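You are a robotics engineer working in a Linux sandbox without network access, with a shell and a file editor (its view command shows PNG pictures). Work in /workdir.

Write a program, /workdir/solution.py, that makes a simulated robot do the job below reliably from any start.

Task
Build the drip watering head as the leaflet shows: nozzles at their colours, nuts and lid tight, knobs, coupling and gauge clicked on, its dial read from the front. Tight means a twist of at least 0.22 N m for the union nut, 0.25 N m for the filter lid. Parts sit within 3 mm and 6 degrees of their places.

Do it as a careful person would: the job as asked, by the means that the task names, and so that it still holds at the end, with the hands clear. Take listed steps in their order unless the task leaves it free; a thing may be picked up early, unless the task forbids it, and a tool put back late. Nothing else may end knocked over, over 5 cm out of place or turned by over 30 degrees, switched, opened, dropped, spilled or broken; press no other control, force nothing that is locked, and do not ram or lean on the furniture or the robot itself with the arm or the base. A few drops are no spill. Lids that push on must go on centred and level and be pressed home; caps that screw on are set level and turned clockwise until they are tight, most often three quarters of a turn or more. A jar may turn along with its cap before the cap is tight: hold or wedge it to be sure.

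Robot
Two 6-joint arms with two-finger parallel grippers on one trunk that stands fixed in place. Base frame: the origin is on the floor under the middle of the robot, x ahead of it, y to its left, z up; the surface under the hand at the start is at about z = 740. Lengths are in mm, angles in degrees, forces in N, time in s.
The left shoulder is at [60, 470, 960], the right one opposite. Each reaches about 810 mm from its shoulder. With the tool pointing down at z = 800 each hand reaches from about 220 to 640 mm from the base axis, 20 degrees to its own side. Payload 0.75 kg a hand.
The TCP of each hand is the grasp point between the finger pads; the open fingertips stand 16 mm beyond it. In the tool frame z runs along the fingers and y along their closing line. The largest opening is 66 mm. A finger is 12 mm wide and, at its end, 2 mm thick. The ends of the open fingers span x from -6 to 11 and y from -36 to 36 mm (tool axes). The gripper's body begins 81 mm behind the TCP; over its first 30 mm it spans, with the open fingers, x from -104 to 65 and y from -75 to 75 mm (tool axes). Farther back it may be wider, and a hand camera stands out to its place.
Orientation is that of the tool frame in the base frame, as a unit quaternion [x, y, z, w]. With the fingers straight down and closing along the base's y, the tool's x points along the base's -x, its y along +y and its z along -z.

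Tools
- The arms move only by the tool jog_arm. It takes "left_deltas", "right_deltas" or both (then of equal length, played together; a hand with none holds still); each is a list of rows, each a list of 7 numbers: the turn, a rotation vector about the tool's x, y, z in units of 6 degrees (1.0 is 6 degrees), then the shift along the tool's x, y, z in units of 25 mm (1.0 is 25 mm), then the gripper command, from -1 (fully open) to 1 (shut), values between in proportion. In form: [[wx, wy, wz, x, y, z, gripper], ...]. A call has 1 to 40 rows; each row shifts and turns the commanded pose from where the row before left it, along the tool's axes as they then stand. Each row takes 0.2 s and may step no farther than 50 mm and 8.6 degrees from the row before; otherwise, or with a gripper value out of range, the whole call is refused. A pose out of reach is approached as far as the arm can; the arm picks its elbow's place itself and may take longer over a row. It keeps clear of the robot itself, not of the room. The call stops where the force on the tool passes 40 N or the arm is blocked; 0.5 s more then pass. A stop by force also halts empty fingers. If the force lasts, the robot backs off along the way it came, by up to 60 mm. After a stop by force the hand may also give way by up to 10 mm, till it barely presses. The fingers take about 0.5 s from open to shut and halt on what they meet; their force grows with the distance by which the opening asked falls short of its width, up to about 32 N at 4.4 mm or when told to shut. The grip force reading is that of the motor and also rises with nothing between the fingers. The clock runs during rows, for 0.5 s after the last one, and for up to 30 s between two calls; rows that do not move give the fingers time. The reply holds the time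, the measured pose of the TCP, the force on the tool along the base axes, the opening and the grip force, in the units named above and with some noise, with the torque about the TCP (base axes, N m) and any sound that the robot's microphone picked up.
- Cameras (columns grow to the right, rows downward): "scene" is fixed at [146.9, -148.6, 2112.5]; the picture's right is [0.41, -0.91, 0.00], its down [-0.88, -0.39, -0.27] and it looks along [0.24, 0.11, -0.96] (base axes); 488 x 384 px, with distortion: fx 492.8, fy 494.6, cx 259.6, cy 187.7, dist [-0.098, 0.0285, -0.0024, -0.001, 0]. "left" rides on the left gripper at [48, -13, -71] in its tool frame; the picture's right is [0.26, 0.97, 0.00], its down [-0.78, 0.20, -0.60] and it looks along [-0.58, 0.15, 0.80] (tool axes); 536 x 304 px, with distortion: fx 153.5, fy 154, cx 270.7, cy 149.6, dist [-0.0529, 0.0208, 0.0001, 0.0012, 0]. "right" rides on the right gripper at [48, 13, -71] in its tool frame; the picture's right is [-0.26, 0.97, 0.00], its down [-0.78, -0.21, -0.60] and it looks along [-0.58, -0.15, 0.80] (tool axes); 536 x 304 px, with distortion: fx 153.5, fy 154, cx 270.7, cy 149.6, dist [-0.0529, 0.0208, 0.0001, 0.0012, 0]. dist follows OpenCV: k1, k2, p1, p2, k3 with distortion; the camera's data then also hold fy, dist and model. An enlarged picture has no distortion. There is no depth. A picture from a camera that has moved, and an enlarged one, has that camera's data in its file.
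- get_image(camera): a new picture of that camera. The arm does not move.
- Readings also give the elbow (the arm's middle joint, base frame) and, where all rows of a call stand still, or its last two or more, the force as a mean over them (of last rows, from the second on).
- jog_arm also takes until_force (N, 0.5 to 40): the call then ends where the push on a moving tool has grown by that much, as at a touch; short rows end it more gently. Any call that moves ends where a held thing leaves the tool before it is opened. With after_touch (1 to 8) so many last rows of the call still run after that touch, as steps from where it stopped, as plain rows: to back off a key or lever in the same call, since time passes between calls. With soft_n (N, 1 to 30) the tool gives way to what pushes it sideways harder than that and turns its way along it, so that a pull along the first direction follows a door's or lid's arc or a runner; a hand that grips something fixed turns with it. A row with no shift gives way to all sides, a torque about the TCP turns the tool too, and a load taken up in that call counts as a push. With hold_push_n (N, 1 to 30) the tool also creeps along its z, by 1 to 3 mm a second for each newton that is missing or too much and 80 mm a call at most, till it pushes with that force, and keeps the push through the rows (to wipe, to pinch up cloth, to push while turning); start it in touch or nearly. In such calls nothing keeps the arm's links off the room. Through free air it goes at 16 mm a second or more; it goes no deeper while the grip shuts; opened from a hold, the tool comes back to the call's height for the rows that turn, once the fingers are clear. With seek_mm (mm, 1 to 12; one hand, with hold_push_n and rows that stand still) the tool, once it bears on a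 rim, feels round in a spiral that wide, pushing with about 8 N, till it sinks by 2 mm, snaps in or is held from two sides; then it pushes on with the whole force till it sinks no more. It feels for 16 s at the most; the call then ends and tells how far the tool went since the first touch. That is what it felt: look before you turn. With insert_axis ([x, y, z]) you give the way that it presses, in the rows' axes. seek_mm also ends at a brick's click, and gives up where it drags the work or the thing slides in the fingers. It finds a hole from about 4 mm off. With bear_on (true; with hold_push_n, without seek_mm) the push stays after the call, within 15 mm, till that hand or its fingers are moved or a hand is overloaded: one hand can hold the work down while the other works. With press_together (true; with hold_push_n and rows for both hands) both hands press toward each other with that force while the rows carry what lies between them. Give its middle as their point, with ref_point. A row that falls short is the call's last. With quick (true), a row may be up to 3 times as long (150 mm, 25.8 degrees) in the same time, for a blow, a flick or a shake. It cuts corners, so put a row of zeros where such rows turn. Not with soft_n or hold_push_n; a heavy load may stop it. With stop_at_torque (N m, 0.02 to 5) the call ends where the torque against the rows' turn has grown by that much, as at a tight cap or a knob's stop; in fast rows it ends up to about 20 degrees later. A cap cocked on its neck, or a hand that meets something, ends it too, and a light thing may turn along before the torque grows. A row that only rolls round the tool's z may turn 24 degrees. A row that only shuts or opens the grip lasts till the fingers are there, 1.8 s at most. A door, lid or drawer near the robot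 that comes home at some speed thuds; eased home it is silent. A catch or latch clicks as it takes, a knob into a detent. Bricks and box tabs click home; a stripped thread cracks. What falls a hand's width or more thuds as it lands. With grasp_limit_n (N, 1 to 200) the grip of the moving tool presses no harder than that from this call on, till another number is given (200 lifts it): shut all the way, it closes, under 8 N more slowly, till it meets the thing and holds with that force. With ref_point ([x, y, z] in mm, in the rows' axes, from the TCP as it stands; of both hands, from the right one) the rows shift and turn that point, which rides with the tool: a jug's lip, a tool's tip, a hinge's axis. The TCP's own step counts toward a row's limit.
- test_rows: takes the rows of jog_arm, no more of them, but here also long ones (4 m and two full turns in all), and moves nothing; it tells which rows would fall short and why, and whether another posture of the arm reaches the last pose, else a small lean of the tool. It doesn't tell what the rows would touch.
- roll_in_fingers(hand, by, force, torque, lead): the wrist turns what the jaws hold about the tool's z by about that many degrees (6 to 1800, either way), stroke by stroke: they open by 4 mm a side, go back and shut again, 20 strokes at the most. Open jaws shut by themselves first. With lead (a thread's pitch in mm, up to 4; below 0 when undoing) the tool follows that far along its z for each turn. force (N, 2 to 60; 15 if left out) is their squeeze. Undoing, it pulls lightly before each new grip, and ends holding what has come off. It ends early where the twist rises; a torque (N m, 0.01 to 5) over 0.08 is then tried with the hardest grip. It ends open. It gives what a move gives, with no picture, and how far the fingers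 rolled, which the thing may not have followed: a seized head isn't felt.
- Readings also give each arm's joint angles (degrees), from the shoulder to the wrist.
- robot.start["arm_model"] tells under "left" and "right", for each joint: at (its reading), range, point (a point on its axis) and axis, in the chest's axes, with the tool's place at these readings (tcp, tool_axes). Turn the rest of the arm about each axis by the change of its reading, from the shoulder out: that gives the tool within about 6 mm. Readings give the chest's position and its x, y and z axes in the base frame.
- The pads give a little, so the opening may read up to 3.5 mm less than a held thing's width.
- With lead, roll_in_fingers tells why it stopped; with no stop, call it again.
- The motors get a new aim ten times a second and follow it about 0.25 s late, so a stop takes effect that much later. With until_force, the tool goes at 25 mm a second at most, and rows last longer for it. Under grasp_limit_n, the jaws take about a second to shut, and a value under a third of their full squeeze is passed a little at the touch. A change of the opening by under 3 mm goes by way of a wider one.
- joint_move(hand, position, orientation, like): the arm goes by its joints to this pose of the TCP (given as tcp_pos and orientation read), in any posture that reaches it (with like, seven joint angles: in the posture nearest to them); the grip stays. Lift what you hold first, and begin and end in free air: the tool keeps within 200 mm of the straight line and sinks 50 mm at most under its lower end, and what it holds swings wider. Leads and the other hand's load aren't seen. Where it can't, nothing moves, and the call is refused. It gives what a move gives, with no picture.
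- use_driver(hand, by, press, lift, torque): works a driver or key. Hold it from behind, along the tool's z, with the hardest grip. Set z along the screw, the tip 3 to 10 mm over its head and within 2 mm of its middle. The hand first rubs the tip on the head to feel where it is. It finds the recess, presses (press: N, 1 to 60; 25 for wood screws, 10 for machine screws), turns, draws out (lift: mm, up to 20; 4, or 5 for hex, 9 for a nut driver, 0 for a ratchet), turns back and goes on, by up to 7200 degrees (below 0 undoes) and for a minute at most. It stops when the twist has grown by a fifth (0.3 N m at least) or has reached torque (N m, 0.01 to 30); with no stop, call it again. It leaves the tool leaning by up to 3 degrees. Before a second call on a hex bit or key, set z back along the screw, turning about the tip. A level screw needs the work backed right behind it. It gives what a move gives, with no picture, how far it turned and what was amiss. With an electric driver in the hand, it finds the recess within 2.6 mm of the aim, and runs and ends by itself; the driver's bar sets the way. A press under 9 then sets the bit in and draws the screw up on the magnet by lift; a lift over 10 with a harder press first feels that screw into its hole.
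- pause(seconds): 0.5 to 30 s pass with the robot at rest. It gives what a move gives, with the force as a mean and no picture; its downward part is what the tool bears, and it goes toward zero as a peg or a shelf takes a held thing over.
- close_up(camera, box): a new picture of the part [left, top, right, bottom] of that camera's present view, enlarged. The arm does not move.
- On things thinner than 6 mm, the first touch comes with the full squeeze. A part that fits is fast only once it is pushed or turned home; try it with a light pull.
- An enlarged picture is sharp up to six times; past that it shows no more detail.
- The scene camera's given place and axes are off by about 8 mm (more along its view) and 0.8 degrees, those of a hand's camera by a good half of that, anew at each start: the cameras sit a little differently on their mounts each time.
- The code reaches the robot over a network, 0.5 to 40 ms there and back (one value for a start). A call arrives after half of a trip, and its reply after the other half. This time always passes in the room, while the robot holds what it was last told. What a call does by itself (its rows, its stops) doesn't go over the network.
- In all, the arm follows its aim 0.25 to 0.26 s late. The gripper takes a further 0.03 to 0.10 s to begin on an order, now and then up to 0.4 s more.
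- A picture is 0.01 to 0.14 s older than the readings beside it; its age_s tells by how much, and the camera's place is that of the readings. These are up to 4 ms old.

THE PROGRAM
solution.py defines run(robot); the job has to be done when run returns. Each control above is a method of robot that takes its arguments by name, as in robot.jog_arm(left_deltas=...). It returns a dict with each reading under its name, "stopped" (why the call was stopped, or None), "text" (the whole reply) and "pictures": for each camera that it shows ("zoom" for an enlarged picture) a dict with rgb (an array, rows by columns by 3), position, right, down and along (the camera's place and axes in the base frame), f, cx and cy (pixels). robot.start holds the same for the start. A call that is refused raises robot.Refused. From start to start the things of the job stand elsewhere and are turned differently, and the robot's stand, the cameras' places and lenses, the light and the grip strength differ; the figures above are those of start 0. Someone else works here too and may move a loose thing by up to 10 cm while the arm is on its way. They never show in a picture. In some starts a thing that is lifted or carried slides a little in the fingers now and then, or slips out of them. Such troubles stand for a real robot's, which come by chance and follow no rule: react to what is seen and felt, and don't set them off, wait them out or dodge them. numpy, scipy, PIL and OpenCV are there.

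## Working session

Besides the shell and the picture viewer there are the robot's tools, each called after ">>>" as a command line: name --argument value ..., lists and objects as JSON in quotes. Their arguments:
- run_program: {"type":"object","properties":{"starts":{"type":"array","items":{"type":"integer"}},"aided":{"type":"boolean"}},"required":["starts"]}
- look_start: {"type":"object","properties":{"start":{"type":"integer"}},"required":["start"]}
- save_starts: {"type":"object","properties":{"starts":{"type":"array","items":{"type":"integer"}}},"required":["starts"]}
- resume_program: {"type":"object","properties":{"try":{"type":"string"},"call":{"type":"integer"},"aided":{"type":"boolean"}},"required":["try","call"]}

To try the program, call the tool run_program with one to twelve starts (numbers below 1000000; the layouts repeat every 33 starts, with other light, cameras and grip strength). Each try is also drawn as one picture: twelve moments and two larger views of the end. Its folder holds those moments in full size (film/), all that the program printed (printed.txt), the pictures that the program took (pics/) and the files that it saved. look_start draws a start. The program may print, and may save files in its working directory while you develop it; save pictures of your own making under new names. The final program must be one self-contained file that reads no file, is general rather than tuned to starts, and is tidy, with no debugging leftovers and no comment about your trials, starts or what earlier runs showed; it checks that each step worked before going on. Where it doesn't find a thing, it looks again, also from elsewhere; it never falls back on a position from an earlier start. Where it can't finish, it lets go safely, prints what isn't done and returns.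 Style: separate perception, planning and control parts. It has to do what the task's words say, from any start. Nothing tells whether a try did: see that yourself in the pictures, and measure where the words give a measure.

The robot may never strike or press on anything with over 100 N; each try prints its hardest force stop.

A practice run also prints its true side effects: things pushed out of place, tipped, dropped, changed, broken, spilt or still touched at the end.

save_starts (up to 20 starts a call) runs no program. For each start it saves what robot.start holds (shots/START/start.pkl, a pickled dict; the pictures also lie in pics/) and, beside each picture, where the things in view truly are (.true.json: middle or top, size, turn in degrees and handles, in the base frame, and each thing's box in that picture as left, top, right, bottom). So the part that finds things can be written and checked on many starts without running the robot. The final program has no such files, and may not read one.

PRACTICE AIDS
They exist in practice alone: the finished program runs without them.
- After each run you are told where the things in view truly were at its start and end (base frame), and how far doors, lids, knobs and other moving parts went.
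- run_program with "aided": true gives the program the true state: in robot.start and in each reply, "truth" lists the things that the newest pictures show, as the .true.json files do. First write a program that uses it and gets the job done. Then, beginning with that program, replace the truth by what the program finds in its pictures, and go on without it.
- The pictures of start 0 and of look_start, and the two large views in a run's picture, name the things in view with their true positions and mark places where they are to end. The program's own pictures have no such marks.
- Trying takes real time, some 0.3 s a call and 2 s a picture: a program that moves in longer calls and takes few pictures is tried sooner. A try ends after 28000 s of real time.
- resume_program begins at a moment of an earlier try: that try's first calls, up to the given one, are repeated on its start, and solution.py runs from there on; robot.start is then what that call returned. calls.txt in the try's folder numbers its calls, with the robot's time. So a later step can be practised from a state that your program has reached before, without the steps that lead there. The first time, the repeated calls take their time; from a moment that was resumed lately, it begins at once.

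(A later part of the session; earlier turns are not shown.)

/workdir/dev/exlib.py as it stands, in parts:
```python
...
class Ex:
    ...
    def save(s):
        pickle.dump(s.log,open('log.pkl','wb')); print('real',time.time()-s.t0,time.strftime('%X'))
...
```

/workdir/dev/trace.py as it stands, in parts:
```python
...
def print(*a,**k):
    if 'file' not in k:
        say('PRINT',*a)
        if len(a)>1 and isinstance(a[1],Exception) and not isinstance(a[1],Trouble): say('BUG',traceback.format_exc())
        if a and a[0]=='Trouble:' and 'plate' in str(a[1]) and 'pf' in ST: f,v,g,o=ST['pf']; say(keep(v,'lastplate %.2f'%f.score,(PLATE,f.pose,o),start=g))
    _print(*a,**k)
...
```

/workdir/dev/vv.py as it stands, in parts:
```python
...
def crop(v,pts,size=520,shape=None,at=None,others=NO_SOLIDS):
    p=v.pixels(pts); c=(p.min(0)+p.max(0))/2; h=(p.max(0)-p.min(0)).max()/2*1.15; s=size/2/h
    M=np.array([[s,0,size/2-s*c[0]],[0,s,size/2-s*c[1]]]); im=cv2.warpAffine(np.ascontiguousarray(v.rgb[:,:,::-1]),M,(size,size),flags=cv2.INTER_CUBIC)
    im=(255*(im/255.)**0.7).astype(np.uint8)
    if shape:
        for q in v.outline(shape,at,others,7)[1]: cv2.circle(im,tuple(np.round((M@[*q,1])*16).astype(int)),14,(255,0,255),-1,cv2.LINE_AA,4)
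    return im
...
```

```bash
cd /workdir && cp dev/final_045.py solution.py; for s in 3 2; do echo "#### $s"; sed -n '/DROPPED/,$p' runs/048_start$s/log.txt | grep -v -E "sunk|settle|  plate " | cut -c1-135 | head -95; done
```

```text
#### 3
 143.6 DROPPED 90 [ 244. -131.  777.]
 149.6 ===== pressure gauge 78 call 82 real 150
 152.5   dial -127 q 0.09
 152.5   dial -119 q 0.08
 152.5   dial 42 q 0.08
 152.5   dial -82 q 0.10
 152.5   dial 78 q 0.15
 152.5   dial 39 q 0.15
 152.5   dial 15 q 0.16
 152.5   dial 20 q 0.10
 152.5   dial -103 q 0.08
 152.5   fallen? pressure gauge [[248, -129, 760]] v33
 161.2   dial 86 q 0.14
 161.2   dial -82 q 0.11
 161.2   dial -57 q 0.13
 161.2   dial -128 q 0.12
 161.2   dial -64 q 0.08
 161.2   dial -49 q 0.16
 161.2   FALLEN 0.71 385 [ 259. -117.  760.] tilt 88 v34
 161.2  approach pressure gauge [ 259. -117.  761.] right pitch 55 cost 50.6 to [ 295. -160.  740.]
 172.0   part pressure gauge 0.80 at [ 248.  -128.5  763.7] tilt 88 d [ 0.3 -0.6  2.7] v35
 174.0   part pressure gauge 0.81 at [ 247.6 -128.6  762.7] tilt 87 d [-0.4 -0.  -1. ] v36
 179.0   closed 42.2 32.3
 182.2   held 0.72 305 change [-0.4 -0.3  1.5  0.8 -1.5 -1.2] gap 42.2 v37
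 182.2  put_down
 188.8   held 0.70 344 change [-0.  -0.1  0.1 -0.   0.   0.1] gap 42.2 v38
 188.8   dial -12 q 0.11
 200.2  approach pressure gauge [ 295. -161.  757.] right pitch 0 cost 25.6 to [295.   0. 740.]
 211.1   part pressure gauge 0.93 at [ 295.7 -162.1  739.6] tilt 0 d [ 1.2 -1.3 -1.2] v39
 211.1   dial 124 q 0.79
 211.1  approach pressure gauge [ 296. -162.  756.] right pitch 30 cost 7.6 to [568. -42. 790.]
 217.0   part pressure gauge 0.83 at [ 296.  -162.   739.6] tilt 1 d [ 0.3  0.  -0. ] v40
 217.0   dial 124 q 0.78
 219.1   part pressure gauge 0.81 at [ 296.5 -162.   739.7] tilt 1 d [ 0.4 -0.   0.1] v41
 219.1   dial -131 q 0.77
 227.9   closed 42.5 33.3
 231.1   held 0.78 290 change [-0.2 -0.  -1.   0.3 -0.3 -0.2] gap 42.5 v42
 231.1   dial -131 q 0.77
 231.1  insert 78
 238.1   held 0.85 284 change [ 0.   0.   0.1 -0.  -0.1  0. ] gap 42.5 v43
 238.1   dial -131 q 0.61
 240.2   held 0.87 285 change [ 0. -0. -0.  0.  0. -0.] gap 42.5 v45
 240.2   dial -131 q 0.65
 251.4    ! jog_arm  ['heard: snap']
 251.4   lower True 59.0(0.2,-0.6) 54.9(-0.6,0.8) 49.5(-0.4,0.7) 46.5(0.1,0.9)
 255.7   dial 0 q 0.72
 255.7   SEATED True True 0.83 174 [-0.7 -0.1  0.  -0.4  0. ]  v48
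 255.7 RESULT fill True True
#### 2
 147.1 DROPPED 90 [ 291. -175.  777.]
 157.1   dial -23 q 0.17
 157.1   dial 7 q 0.10
 157.1   dial -66 q 0.09
 157.1   dial 173 q 0.14
 157.1   dial 17 q 0.09
 157.1   dial 154 q 0.09
 157.1   dial 145 q 0.13
 157.1   dial 172 q 0.11
 157.1   fallen? pressure gauge [[300, -177, 757]] v33
 165.9   dial 116 q 0.07
 165.9   dial 162 q 0.09
 165.9   dial 54 q 0.06
 165.9   dial 154 q 0.12
 165.9   dial -161 q 0.10
 165.9   dial 98 q 0.07
 165.9   dial 93 q 0.09
 165.9   dial -71 q 0.12
 165.9   dial -172 q 0.09
 165.9   dial 33 q 0.09
 165.9   dial -166 q 0.09
 165.9   dial -117 q 0.11
 165.9   dial -19 q 0.12
 165.9   dial -20 q 0.09
 165.9   dial -6 q 0.14
 165.9   dial -81 q 0.10
 165.9   dial -5 q 0.14
 165.9   dial -70 q 0.10
 165.9   dial 51 q 0.06
 165.9   dial 162 q 0.09
 165.9   dial 71 q 0.08
 165.9   dial 26 q 0.08
 165.9   dial 100 q 0.08
 165.9   dial -167 q 0.09
 165.9   dial 124 q 0.09
 165.9   dial -170 q 0.11
 165.9   dial -6 q 0.15
 165.9   dial -94 q 0.10
 165.9   dial 15 q 0.09
 165.9   dial 115 q 0.08
 165.9   dial 114 q 0.07
 165.9   dial 166 q 0.09
 165.9   dial 122 q 0.07
 165.9   dial 160 q 0.12
 165.9   dial 47 q 0.08
 165.9   dial 62 q 0.07
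 165.9   dial 139 q 0.07
 165.9   dial 86 q 0.08
 165.9   FALLEN 0.73 424 [ 303. -161.  761.] tilt 90 v34
 165.9  approach pressure gauge [ 303. -161.  762.] right pitch -130 cost 14.8 to [ 250. -120.  785.]
 179.1   part pressure gauge 0.59 at [ 299.5 -175.5  758. ] tilt 86 d [ 0.3  0.7 -3.5] v35
 181.4   part pressure gauge 0.66 at [ 299.7 -175.7  762.5] tilt 91 d [ 0.2 -0.2  4.5] v36
 192.5   closed 42.3 33.1
 195.6   held 0.68 253 change [ 0.3  0.2  0.   0.1 -0.1 -0.1] gap 42.3 v37
 213.9 DROPPED 160 [ 250. -120.  785.]
 219.9 ===== pressure gauge 78 call 116 real 217
 226.3   dial 47 q 0.09
 226.3   dial 27 q 0.10
 226.3   dial 101 q 0.09
 226.3   dial 5 q 0.10
 226.3   dial -20 q 0.10
 226.3   dial 31 q 0.10
 226.3   dial 43 q 0.09
 226.3   dial 23 q 0.07
 226.3   dial -151 q 0.10
 226.3   fallen? pressure gauge [[264, -121, 775]] v38
 233.8   dial 176 q 0.09
 233.8   dial -14 q 0.13
 233.8   dial 177 q 0.11
 233.8   dial -29 q 0.13
 233.8   dial -154 q 0.11
 233.8   dial 48 q 0.10
 233.8   dial -125 q 0.11
 233.8   dial 42 q 0.10
 233.8   dial -108 q 0.14
 233.8   dial -96 q 0.13
 233.8   dial -11 q 0.09
 233.8   dial -4 q 0.11
 233.8   dial -130 q 0.12
 233.8   dial 69 q 0.17
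 233.8   dial 140 q 0.08
 233.8   dial 72 q 0.14
 233.8   dial -169 q 0.10
 233.8   dial 141 q 0.10
 233.8   dial -37 q 0.13
 233.8   dial 148 q 0.11
 233.8   dial -43 q 0.08
 233.8   dial 131 q 0.09
 233.8   dial 31 q 0.09
 233.8   dial 134 q 0.08
 233.8   dial -81 q 0.10
 233.8   dial -62 q 0.09
 233.8   dial -80 q 0.10
 233.8   dial 72 q 0.08
 233.8   dial 178 q 0.10
```

```bash
cd /workdir; cmp solution.py dev/final_045.py && echo same; grep -v -E "dial|sunk|settle|  plate " runs/048_start2/log.txt | tail -60; diff -r src_045 src | head -250
```

```text
same
 298.7   closed 42.0 33.7
 301.9   held 0.74 315 change [ 1.3  0.1 -2.7  0.3 -0.2 -0.4] gap 42.0 v46
 301.9  put_down
 311.7   held 0.70 336 change [ 0.1 -0.   0.1 -0.1  0.1  0.1] gap 42.0 v47
 321.9  approach pressure gauge [ 255. -120.  757.] right pitch 0 cost 40.2 to [295.   0. 740.]
 334.1   part pressure gauge 0.88 at [ 253.2 -120.   739.2] tilt 0 d [-1.4 -0.3 -1.7] v48
 334.1  approach pressure gauge [ 253. -120.  755.] right pitch 0 cost 40.2 to [295.   0. 740.]
 340.3   part pressure gauge 0.90 at [ 253.3 -120.2  739.6] tilt 0 d [ 0.  -0.1  0.3] v49
 342.3   part pressure gauge 0.89 at [ 253.  -119.5  740.2] tilt 1 d [-0.3  0.6  0.6] v50
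 346.9   closed 42.0 32.8
 350.1   held 0.95 237 change [ 0.2  0.1 -0.4 -0.2  0.1  0. ] gap 42.0 v51
 350.1  put_down
 354.3   held 0.92 230 change [ 0.1 -0.  -0.   0.1  0.1 -0. ] gap 42.0 v52
 366.2  approach pressure gauge [296.  -1. 757.] left pitch 0 cost 40.0 to [295.   0. 740.]
 381.1   part pressure gauge 0.90 at [296.5   0.4 739.5] tilt 0 d [ 0.4  0.9 -1. ] v53
 383.1   part pressure gauge 0.88 at [296.4   0.4 739.9] tilt 1 d [-0.1  0.1  0.4] v54
 389.3   closed 42.6 33.3
 392.5   held 0.92 226 change [ 0.2 -0.1 -0.6  0.2  0.3 -0. ] gap 42.6 v55
 392.5  put_down
 395.1   held 0.91 225 change [-0. -0.  0. -0.  0.  0.] gap 42.6 v56
 405.2  approach pressure gauge [296.  -1. 756.] left pitch 0 cost 40.0 to [295.   0. 740.]
 412.6   part pressure gauge 0.89 at [296.6   0.1 739.3] tilt 0 d [ 0.   0.8 -1.2] v57
 414.6   part pressure gauge 0.90 at [296.5   0.3 739.8] tilt 1 d [-0.1  0.2  0.5] v58
 419.2   closed 42.6 33.2
 422.3   held 0.93 227 change [ 0.3 -0.2 -0.6  0.2  0.3  0. ] gap 42.6 v59
 422.3  put_down
 425.0   held 0.92 224 change [-0.  0. -0. -0.  0.  0.] gap 42.6 v60
 435.5  approach pressure gauge [296.  -0. 756.] left pitch 0 cost 40.0 to [295.   0. 740.]
 443.4   part pressure gauge 0.84 at [295.9  -1.1 739.6] tilt 0 d [ 0.1 -0.8 -0.6] v61
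 445.4   part pressure gauge 0.88 at [296.1  -0.9 739.8] tilt 1 d [0.2 0.1 0.2] v62
 453.1   closed 42.6 32.8
 456.3   held 0.93 229 change [ 0.3 -0.  -1.7 -0.   0.3 -0. ] gap 42.6 v63
 456.3  put_down
 458.9   held 0.92 226 change [ 0.  0. -0. -0.  0. -0.] gap 42.6 v64
 471.0  approach pressure gauge [295.   0. 756.] left pitch 0 cost 40.0 to [295.   0. 740.]
 478.8   part pressure gauge 0.89 at [294.2   0.7 739.4] tilt 0 d [-0.4  0.3 -0.9] v65
 480.9   part pressure gauge 0.90 at [294.3   1.  740. ] tilt 1 d [0.1 0.3 0.5] v66
 485.4   closed 42.6 32.9
 488.6   held 0.93 230 change [ 0.3 -0.  -0.6 -0.   0.2  0. ] gap 42.6 v67
 488.6  put_down
 491.2   held 0.93 228 change [ 0.  0.  0. -0.  0.  0.] gap 42.6 v68
 501.5 PRINT Trouble: the pressure gauge cannot be brought to its place
 501.5 RECOVER call 274 
 501.5    left [296.  -1. 810.] 51.6 v69
 511.2 find_plate 0.88 681 [544.  47. 741.] v70
 511.2 ===== pressure gauge 78 call 282 real 557
 511.2  approach pressure gauge [295.   0. 756.] left pitch 0 cost 40.0 to [295.   0. 740.]
 526.2   part pressure gauge 0.89 at [294.9   0.3 739.6] tilt 1 d [ 0.4 -0.  -0.7] v71
 528.2   part pressure gauge 0.90 at [294.9   0.7 740. ] tilt 1 d [0.  0.4 0.4] v72
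 536.6   closed 42.6 33.3
 539.8   held 0.93 227 change [ 0.8 -0.2 -0.3  0.2  0.3  0. ] gap 42.6 v73
 539.8  put_down
 542.4   held 0.92 224 change [-0.  0. -0. -0.  0. -0.] gap 42.6 v74
 553.2  approach pressure gauge [294.   1. 756.] left pitch 0 cost 40.0 to [295.   0. 740.]
 561.0   part pressure gauge 0.91 at [293.9   0.3 739.7] tilt 1 d [ 0.4 -0.6 -0.7] v75
 563.1   part pressure gauge 0.90 at [293.9   0.5 739.9] tilt 1 d [-0.1  0.3  0.2] v76
 568.8   closed 42.6 33.1
 571.9   held 0.93 227 change [ 0.3 -0.1 -0.6  0.   0.1  0. ] gap 42.9 v77
 571.9  put_down
 571.9 TIME UP
diff -r src_045/20_models.py src/20_models.py
170a171
>     trim: str = None        # a second colour, which shows from behind
198,199c199,202
<              lathe([(11, 0), (11, 16), (21.7, 16), (21.7, 31)], [(11, 0.3), (21.7, 16), (21.1, 32), (19.6, 32)]),
<              43.4, 19, 200, 30, shiny=True)
---
>              lathe([(11, 0), (11, 16), (21.7, 16), (21.7, 31)],
>                    [(5.7, 0.3), (11, 0.3), (11, 15.9), (21.7, 16), (21.1, 32), (19.6, 32)]),
>              43.4, 19, 200, 30, shiny=True, trim="yellow")
> GAUGE_SOCKET = np.vstack([circle(8.3, z, 12) for z in (1, 4, 7, 10)])      # points within its brass socket
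diff -r src_045/35_finding.py src/35_finding.py
87a88,94
> def gauge_marks(view, at, others):
>     """How well a gauge shows its dial or, from the side and from behind, its brass socket."""
>     facing, body = unit(view.eye - carry(at, UP * GAUGE.height)) @ at[:3, 2], GAUGE.shape.solids(at)[1:]
>     socket = share_of(view, GAUGE.trim, carry(at, GAUGE_SOCKET), np.vstack([others, body])) if facing < 0.6 else 0
>     return max(socket, read_dial(view, at)[1] if facing > 0.35 else 0)
> 
> 
89a97,98
>     if kind is GAUGE and at[2, 2] < 0.7:
>         return gauge_marks(view, at, others)
98c107
<         slant = np.degrees(np.arctan2(3.6, 30)) if kind.shape is NOZZLE_SHAPE else 0
---
>         slant = np.degrees(np.arctan(3.6 / 30 if kind.shape is NOZZLE_SHAPE else -10.7 / 16 if kind is GAUGE else 0))
diff -r src_045/37_fallen.py src/37_fallen.py
21,22c21,25
<         known = filled(view, [silhouette(view, hull) for hull in bench.patches(kind.colour)], grown=4) | finger_mask(view)
<         heeded = cv2.dilate(colour_mask(view, kind.colour).astype(np.uint8), np.ones((7, 7))) & ~known
---
>         colours = (kind.colour, kind.trim or kind.colour)
>         known = filled(view, [silhouette(view, hull) for colour in colours for hull in bench.patches(colour)], grown=4)
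>         coloured = np.any([colour_mask(view, colour) for colour in colours], axis=0)
>         width = 45 if kind is GAUGE else 7      # its wall mirrors the table
>         heeded = cv2.dilate(coloured.astype(np.uint8), np.ones((width, width))) & ~(known | finger_mask(view))
40c43,44
<         fit.score *= min(1, colour_share(view, kind, fit.pose, self.solids) / 0.6)
---
>         marks = gauge_marks(view, fit.pose, self.solids) if kind is GAUGE else colour_share(view, kind, fit.pose, self.solids)
>         fit.score *= min(1, marks / 0.6)
60c64,65
<         fits = [self.fit(at, self.view.eye, [6, 6, 12, 15, 15, 15], 3) for at in self.apart(guesses, 5)[:20]]
---
>         starts = self.apart(guesses, 16)[:48] if self.kind is GAUGE else self.apart(guesses, 5)[:20]
>         fits = [self.fit(at, self.view.eye, [6, 6, 12, 15, 15, 15], 3) for at in starts]
78c83,84
<         starts = second.guesses(centres, 7)[:8] + [pose(centre - turn @ middle, turn) for centre in centres]
---
>         starts = second.guesses(centres, 13)[:16] if self.kind is GAUGE else second.guesses(centres, 7)[:8]
>         starts += [pose(centre - turn @ middle, turn) for centre in centres]
diff -r src_045/50_planning.py src/50_planning.py
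304,305d303
<         if direct.cost == np.inf:
<             raise Trouble(f"no way to take the {part.kind.name} at {part.centre.round()}")
diff -r src_045/70_lookout.py src/70_lookout.py
175c175
<                 if fit.score > (0.68 if kind.colour == "grey" else 0.56):      # the plate is grey too
---
>                 if fit.score > (0.68 if kind in (SCREEN, NUT) else 0.56):       # they are as grey as the plate
diff -r src_045/90_job.py src/90_job.py
29a30,31
>         if kind not in self.bench.missing():
>             self.bench.loose = [part for part in self.bench.loose if part.kind is not kind or part.score > 0]
49a52,54
>             if transfer.cost == np.inf:
>                 part.score = 0.0        # something else may have been taken for it, so the search goes on
>                 raise Trouble(f"no way to take the {part.kind.name} at {part.centre.round()}")
```

```bash
cd /workdir; ls -d runs/04[5-8]*; cmp solution.py runs/045_start365/solution.py && echo "same as run 045"; wc -l solution.py; grep -n -E "say\(|pickle|truth|open\(|imwrite|np\.load|TODO|debug" solution.py; python3 -m py_compile solution.py && echo compiles; ls runs/045_start365 | head -20; for d in runs/045_start*; do echo "== $d"; tail -8 $d/printed.txt; done; for d in runs/046*; do echo "== $d"; ls $d | head; tail -3 $d/printed.txt; cmp $d/solution.py solution.py; done
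```

```text
runs/045_start364
runs/045_start365
runs/045_start366
runs/045_start367
runs/045_start370
runs/045_start372
runs/045_start374
runs/045_start379
runs/045_start380
runs/045_start382
runs/045_start387
runs/045_start392
runs/047_start1
runs/047_start2
runs/047_start3
runs/047_start4
runs/048_start2
runs/048_start3
same as run 045
2546 solution.py
compiles
calls.txt
film
film.png
pics
printed.txt
solution.py
== runs/045_start364
Not done: rubber seal
Not done: rubber seal
Not done: red nozzle
Not done: blue nozzle
Not done: yellow nozzle
Not done: union nut
Not done: union nut
Not done: union nut
== runs/045_start365
Tight: filter lid, at 0.56 N m after 3.0 turns
Tight: union nut, at 0.48 N m after 3.1 turns
Tight: union nut, at 0.60 N m after 3.1 turns
Tight: union nut, at 0.50 N m after 3.1 turns
== runs/045_start366
Tight: filter lid, at 0.49 N m after 3.0 turns
Trouble: stopped in row 8 (right hand): the held thing left the tool; the commanded pose is now the measured one
Trouble: stopped in row 3 (left hand): the held thing left the tool; the commanded pose is now the measured one
Tight: union nut, at 0.50 N m after 3.1 turns
Tight: union nut, at 0.55 N m after 3.1 turns
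Tight: union nut, at 0.50 N m after 4.1 turns
== runs/045_start367
Tight: filter lid, at 0.58 N m after 3.0 turns
Tight: union nut, at 0.50 N m after 3.2 turns
Tight: union nut, at 0.48 N m after 3.1 turns
Tight: union nut, at 0.51 N m after 3.1 turns
== runs/045_start370
Trouble: the fingers closed to 0 mm on the filter gasket
Tight: filter lid, at 0.59 N m after 3.1 turns
Trouble: stopped in row 19 (left hand): the held thing left the tool; the commanded pose is now the measured one
Tight: union nut, at 0.59 N m after 3.1 turns
Tight: union nut, at 0.48 N m after 3.1 turns
Tight: union nut, at 0.50 N m after 3.1 turns
== runs/045_start372
Tight: filter lid, at 0.52 N m after 3.0 turns
Tight: union nut, at 0.54 N m after 3.1 turns
Tight: union nut, at 0.51 N m after 3.1 turns
Tight: union nut, at 0.52 N m after 3.1 turns
== runs/045_start374
Tight: filter lid, at 0.51 N m after 3.0 turns
Tight: union nut, at 0.62 N m after 3.1 turns
Tight: union nut, at 0.54 N m after 3.1 turns
Tight: union nut, at 0.58 N m after 3.1 turns
== runs/045_start379
Tight: filter lid, at 0.56 N m after 3.0 turns
Tight: union nut, at 0.53 N m after 3.1 turns
Tight: union nut, at 0.50 N m after 3.1 turns
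Tight: union nut, at 0.48 N m after 3.1 turns
== runs/045_start380
Trouble: stopped in row 4 (right hand): the held thing left the tool; the commanded pose is now the measured one
Tight: filter lid, at 0.60 N m after 3.0 turns
Tight: union nut, at 0.55 N m after 3.1 turns
Tight: union nut, at 0.53 N m after 3.0 turns
Tight: union nut, at 0.51 N m after 3.1 turns
== runs/045_start382
Tight: filter lid, at 0.52 N m after 3.1 turns
Tight: union nut, at 0.49 N m after 3.0 turns
Tight: union nut, at 0.57 N m after 4.0 turns
Tight: union nut, at 0.52 N m after 3.1 turns
== runs/045_start387
Trouble: stopped in row 6 (right hand): the held thing left the tool; the commanded pose is now the measured one
Tight: filter lid, at 0.51 N m after 3.8 turns
Tight: union nut, at 0.52 N m after 3.1 turns
Trouble: the union nut is not seen any more
Tight: union nut, at 0.57 N m after 3.1 turns
Tight: union nut, at 0.48 N m after 3.1 turns
== runs/045_start392
Tight: filter lid, at 0.53 N m after 3.0 turns
Tight: union nut, at 0.49 N m after 3.0 turns
Tight: union nut, at 0.57 N m after 3.1 turns
Tight: union nut, at 0.55 N m after 3.1 turns
== runs/046*ls: cannot access 'runs/046*': No such file or directory
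tail: cannot open 'runs/046*/printed.txt' for reading: No such file or directory
cmp: 'runs/046*/solution.py': No such file or directory
```

```bash
cd /workdir; ls runs/045_start365/film; python3 - <<'E'
from PIL import Image
import glob
for f in sorted(glob.glob('runs/045_start365/film/*'))+['runs/045_start365/film.png']:
    print(f, Image.open(f).size)
E
```

```text
00_0s.png
01_53s.png
02_94s.png
03_160s.png
04_263s.png
05_401s.png
06_556s.png
07_762s.png
08_937s.png
09_1153s.png
10_1348s.png
11_1596s.png
runs/045_start365/film/00_0s.png (640, 400)
runs/045_start365/film/01_53s.png (640, 400)
runs/045_start365/film/02_94s.png (640, 400)
runs/045_start365/film/03_160s.png (640, 400)
runs/045_start365/film/04_263s.png (640, 400)
runs/045_start365/film/05_401s.png (640, 400)
runs/045_start365/film/06_556s.png (640, 400)
runs/045_start365/film/07_762s.png (640, 400)
runs/045_start365/film/08_937s.png (640, 400)
runs/045_start365/film/09_1153s.png (640, 400)
runs/045_start365/film/10_1348s.png (640, 400)
runs/045_start365/film/11_1596s.png (640, 400)
runs/045_start365/film.png (1280, 1000)
```

View /workdir/runs/045_start366/film.png

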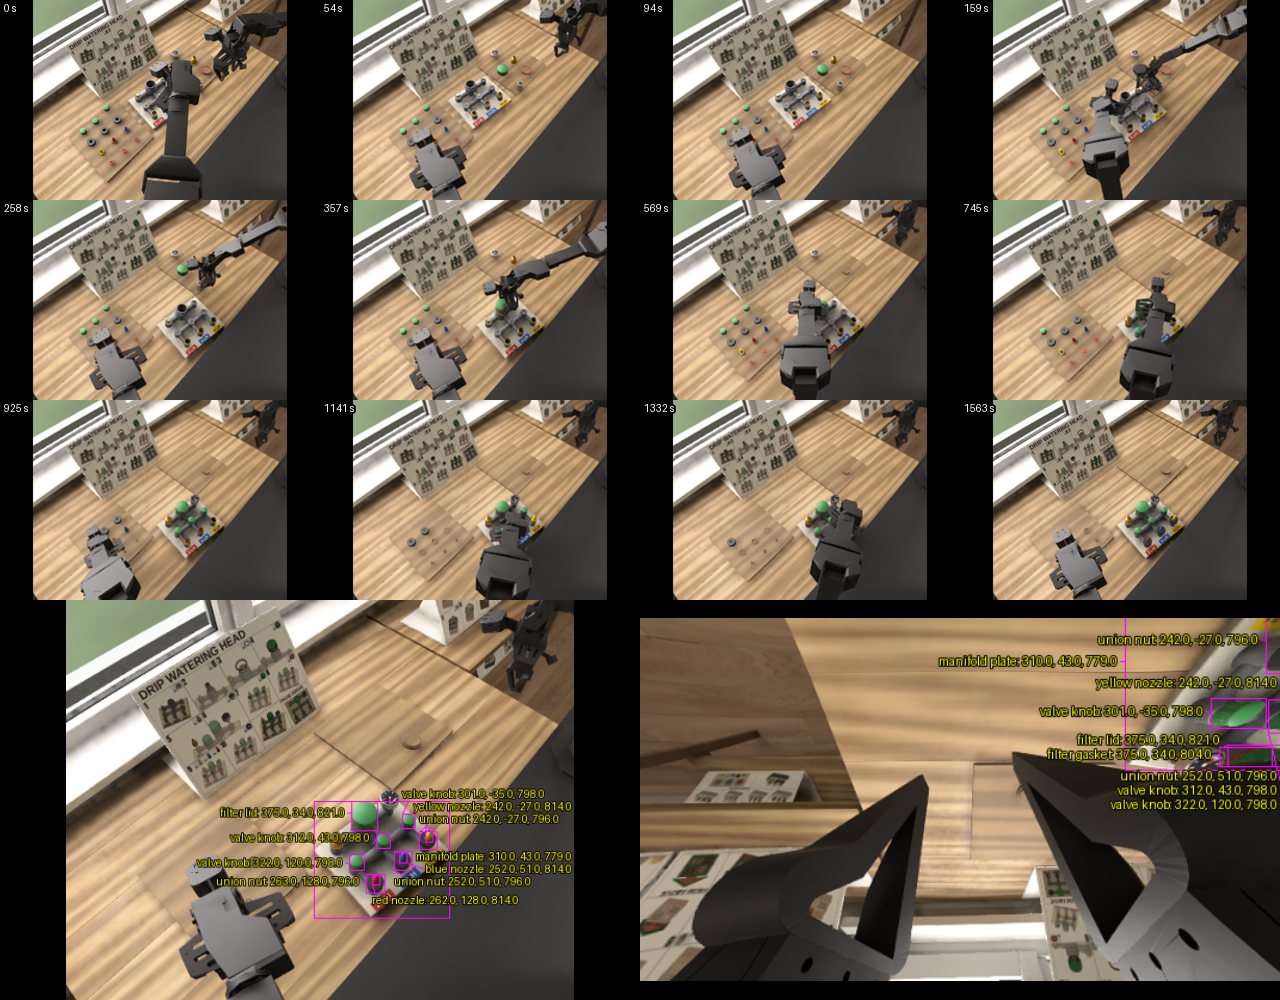

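```bash
cd /workdir; python3 - <<'E'
from PIL import Image, ImageDraw
import glob
ds=sorted(glob.glob('runs/045_start*'))
for k in range(2):
    M=Image.new('RGB',(3*660,2*520))
    for i,d in enumerate(ds[6*k:6*k+6]):
        im=Image.open(sorted(glob.glob(d+'/film/*'))[-1]).convert('RGB').crop((66,0,574,400)).resize((660,520),Image.LANCZOS)
        ImageDraw.Draw(im).text((5,5),d[-3:],fill=(255,0,0))
        M.paste(im,((i%3)*660,(i//3)*520))
    M.save(f'/tmp/ends{k}.png')
E
```

```text
(no output)
```

View /tmp/ends0.png

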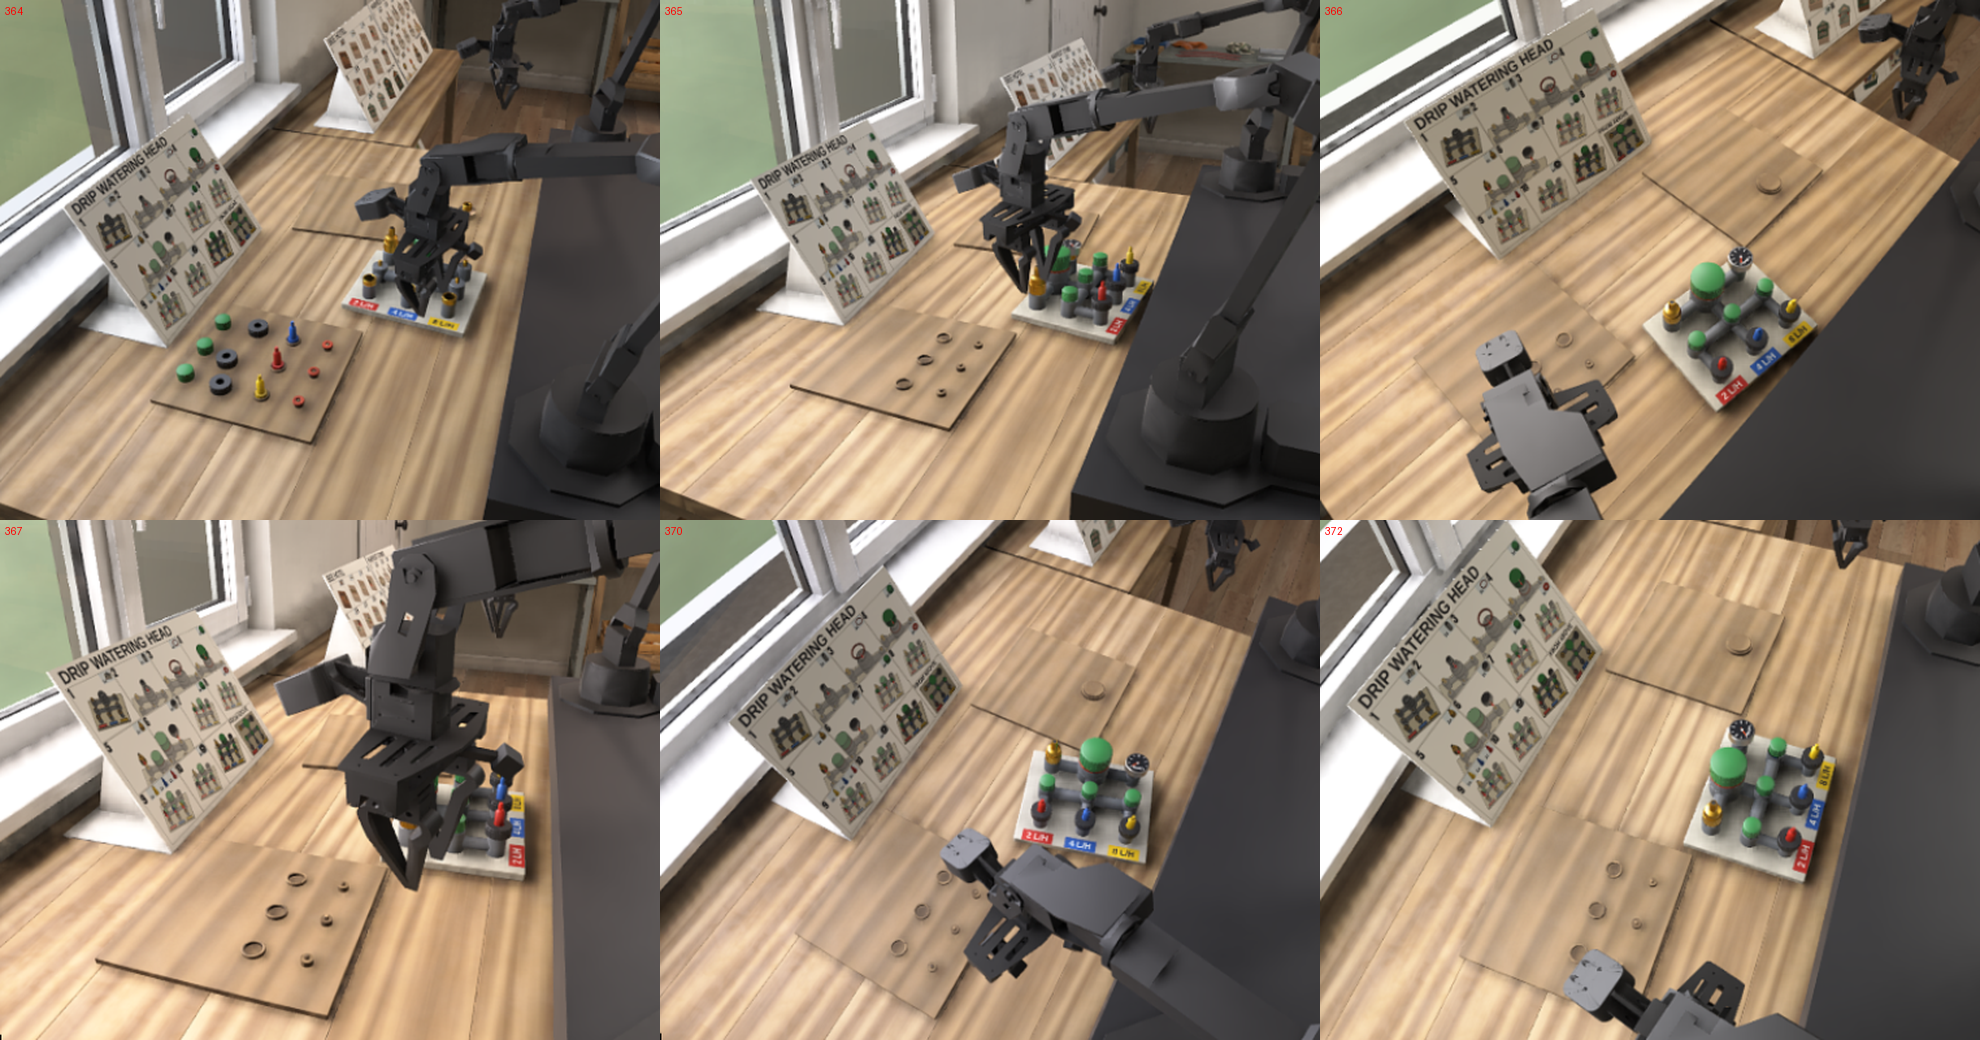

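View /tmp/ends1.png

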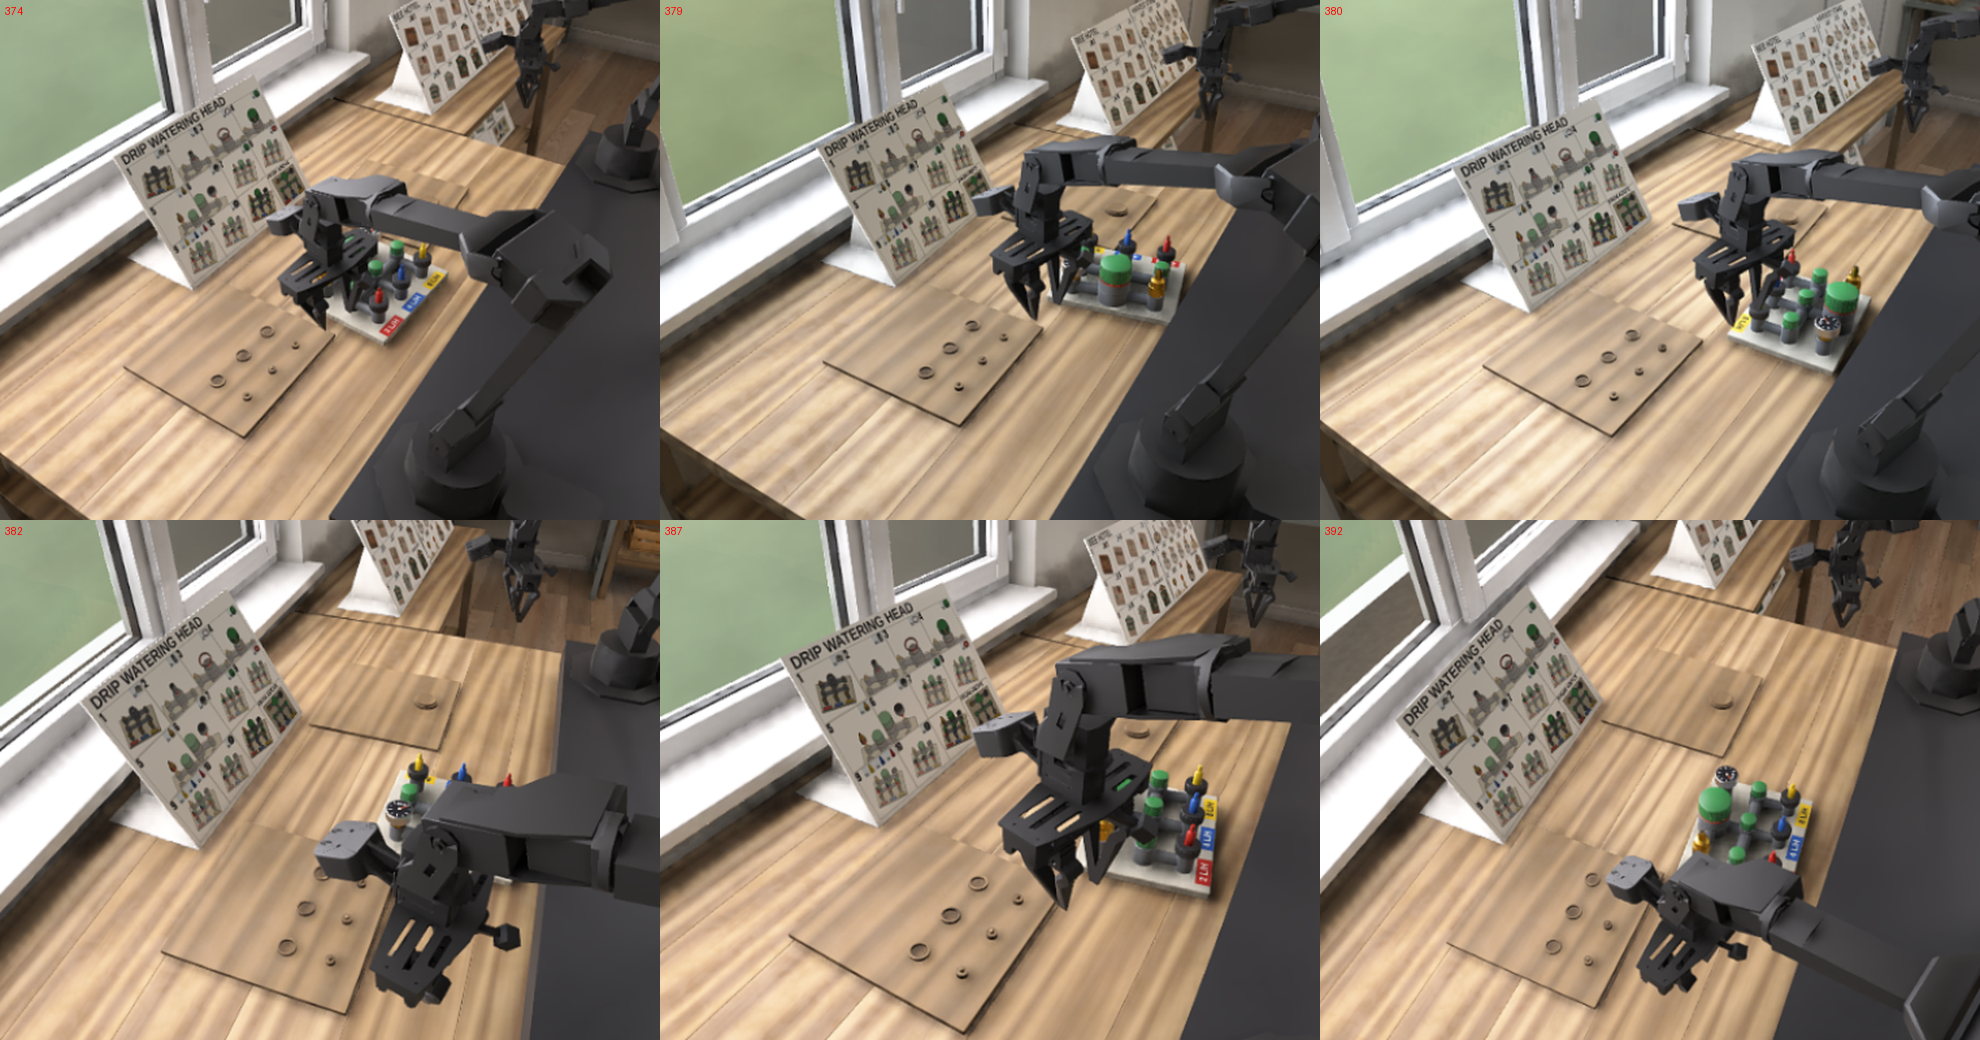

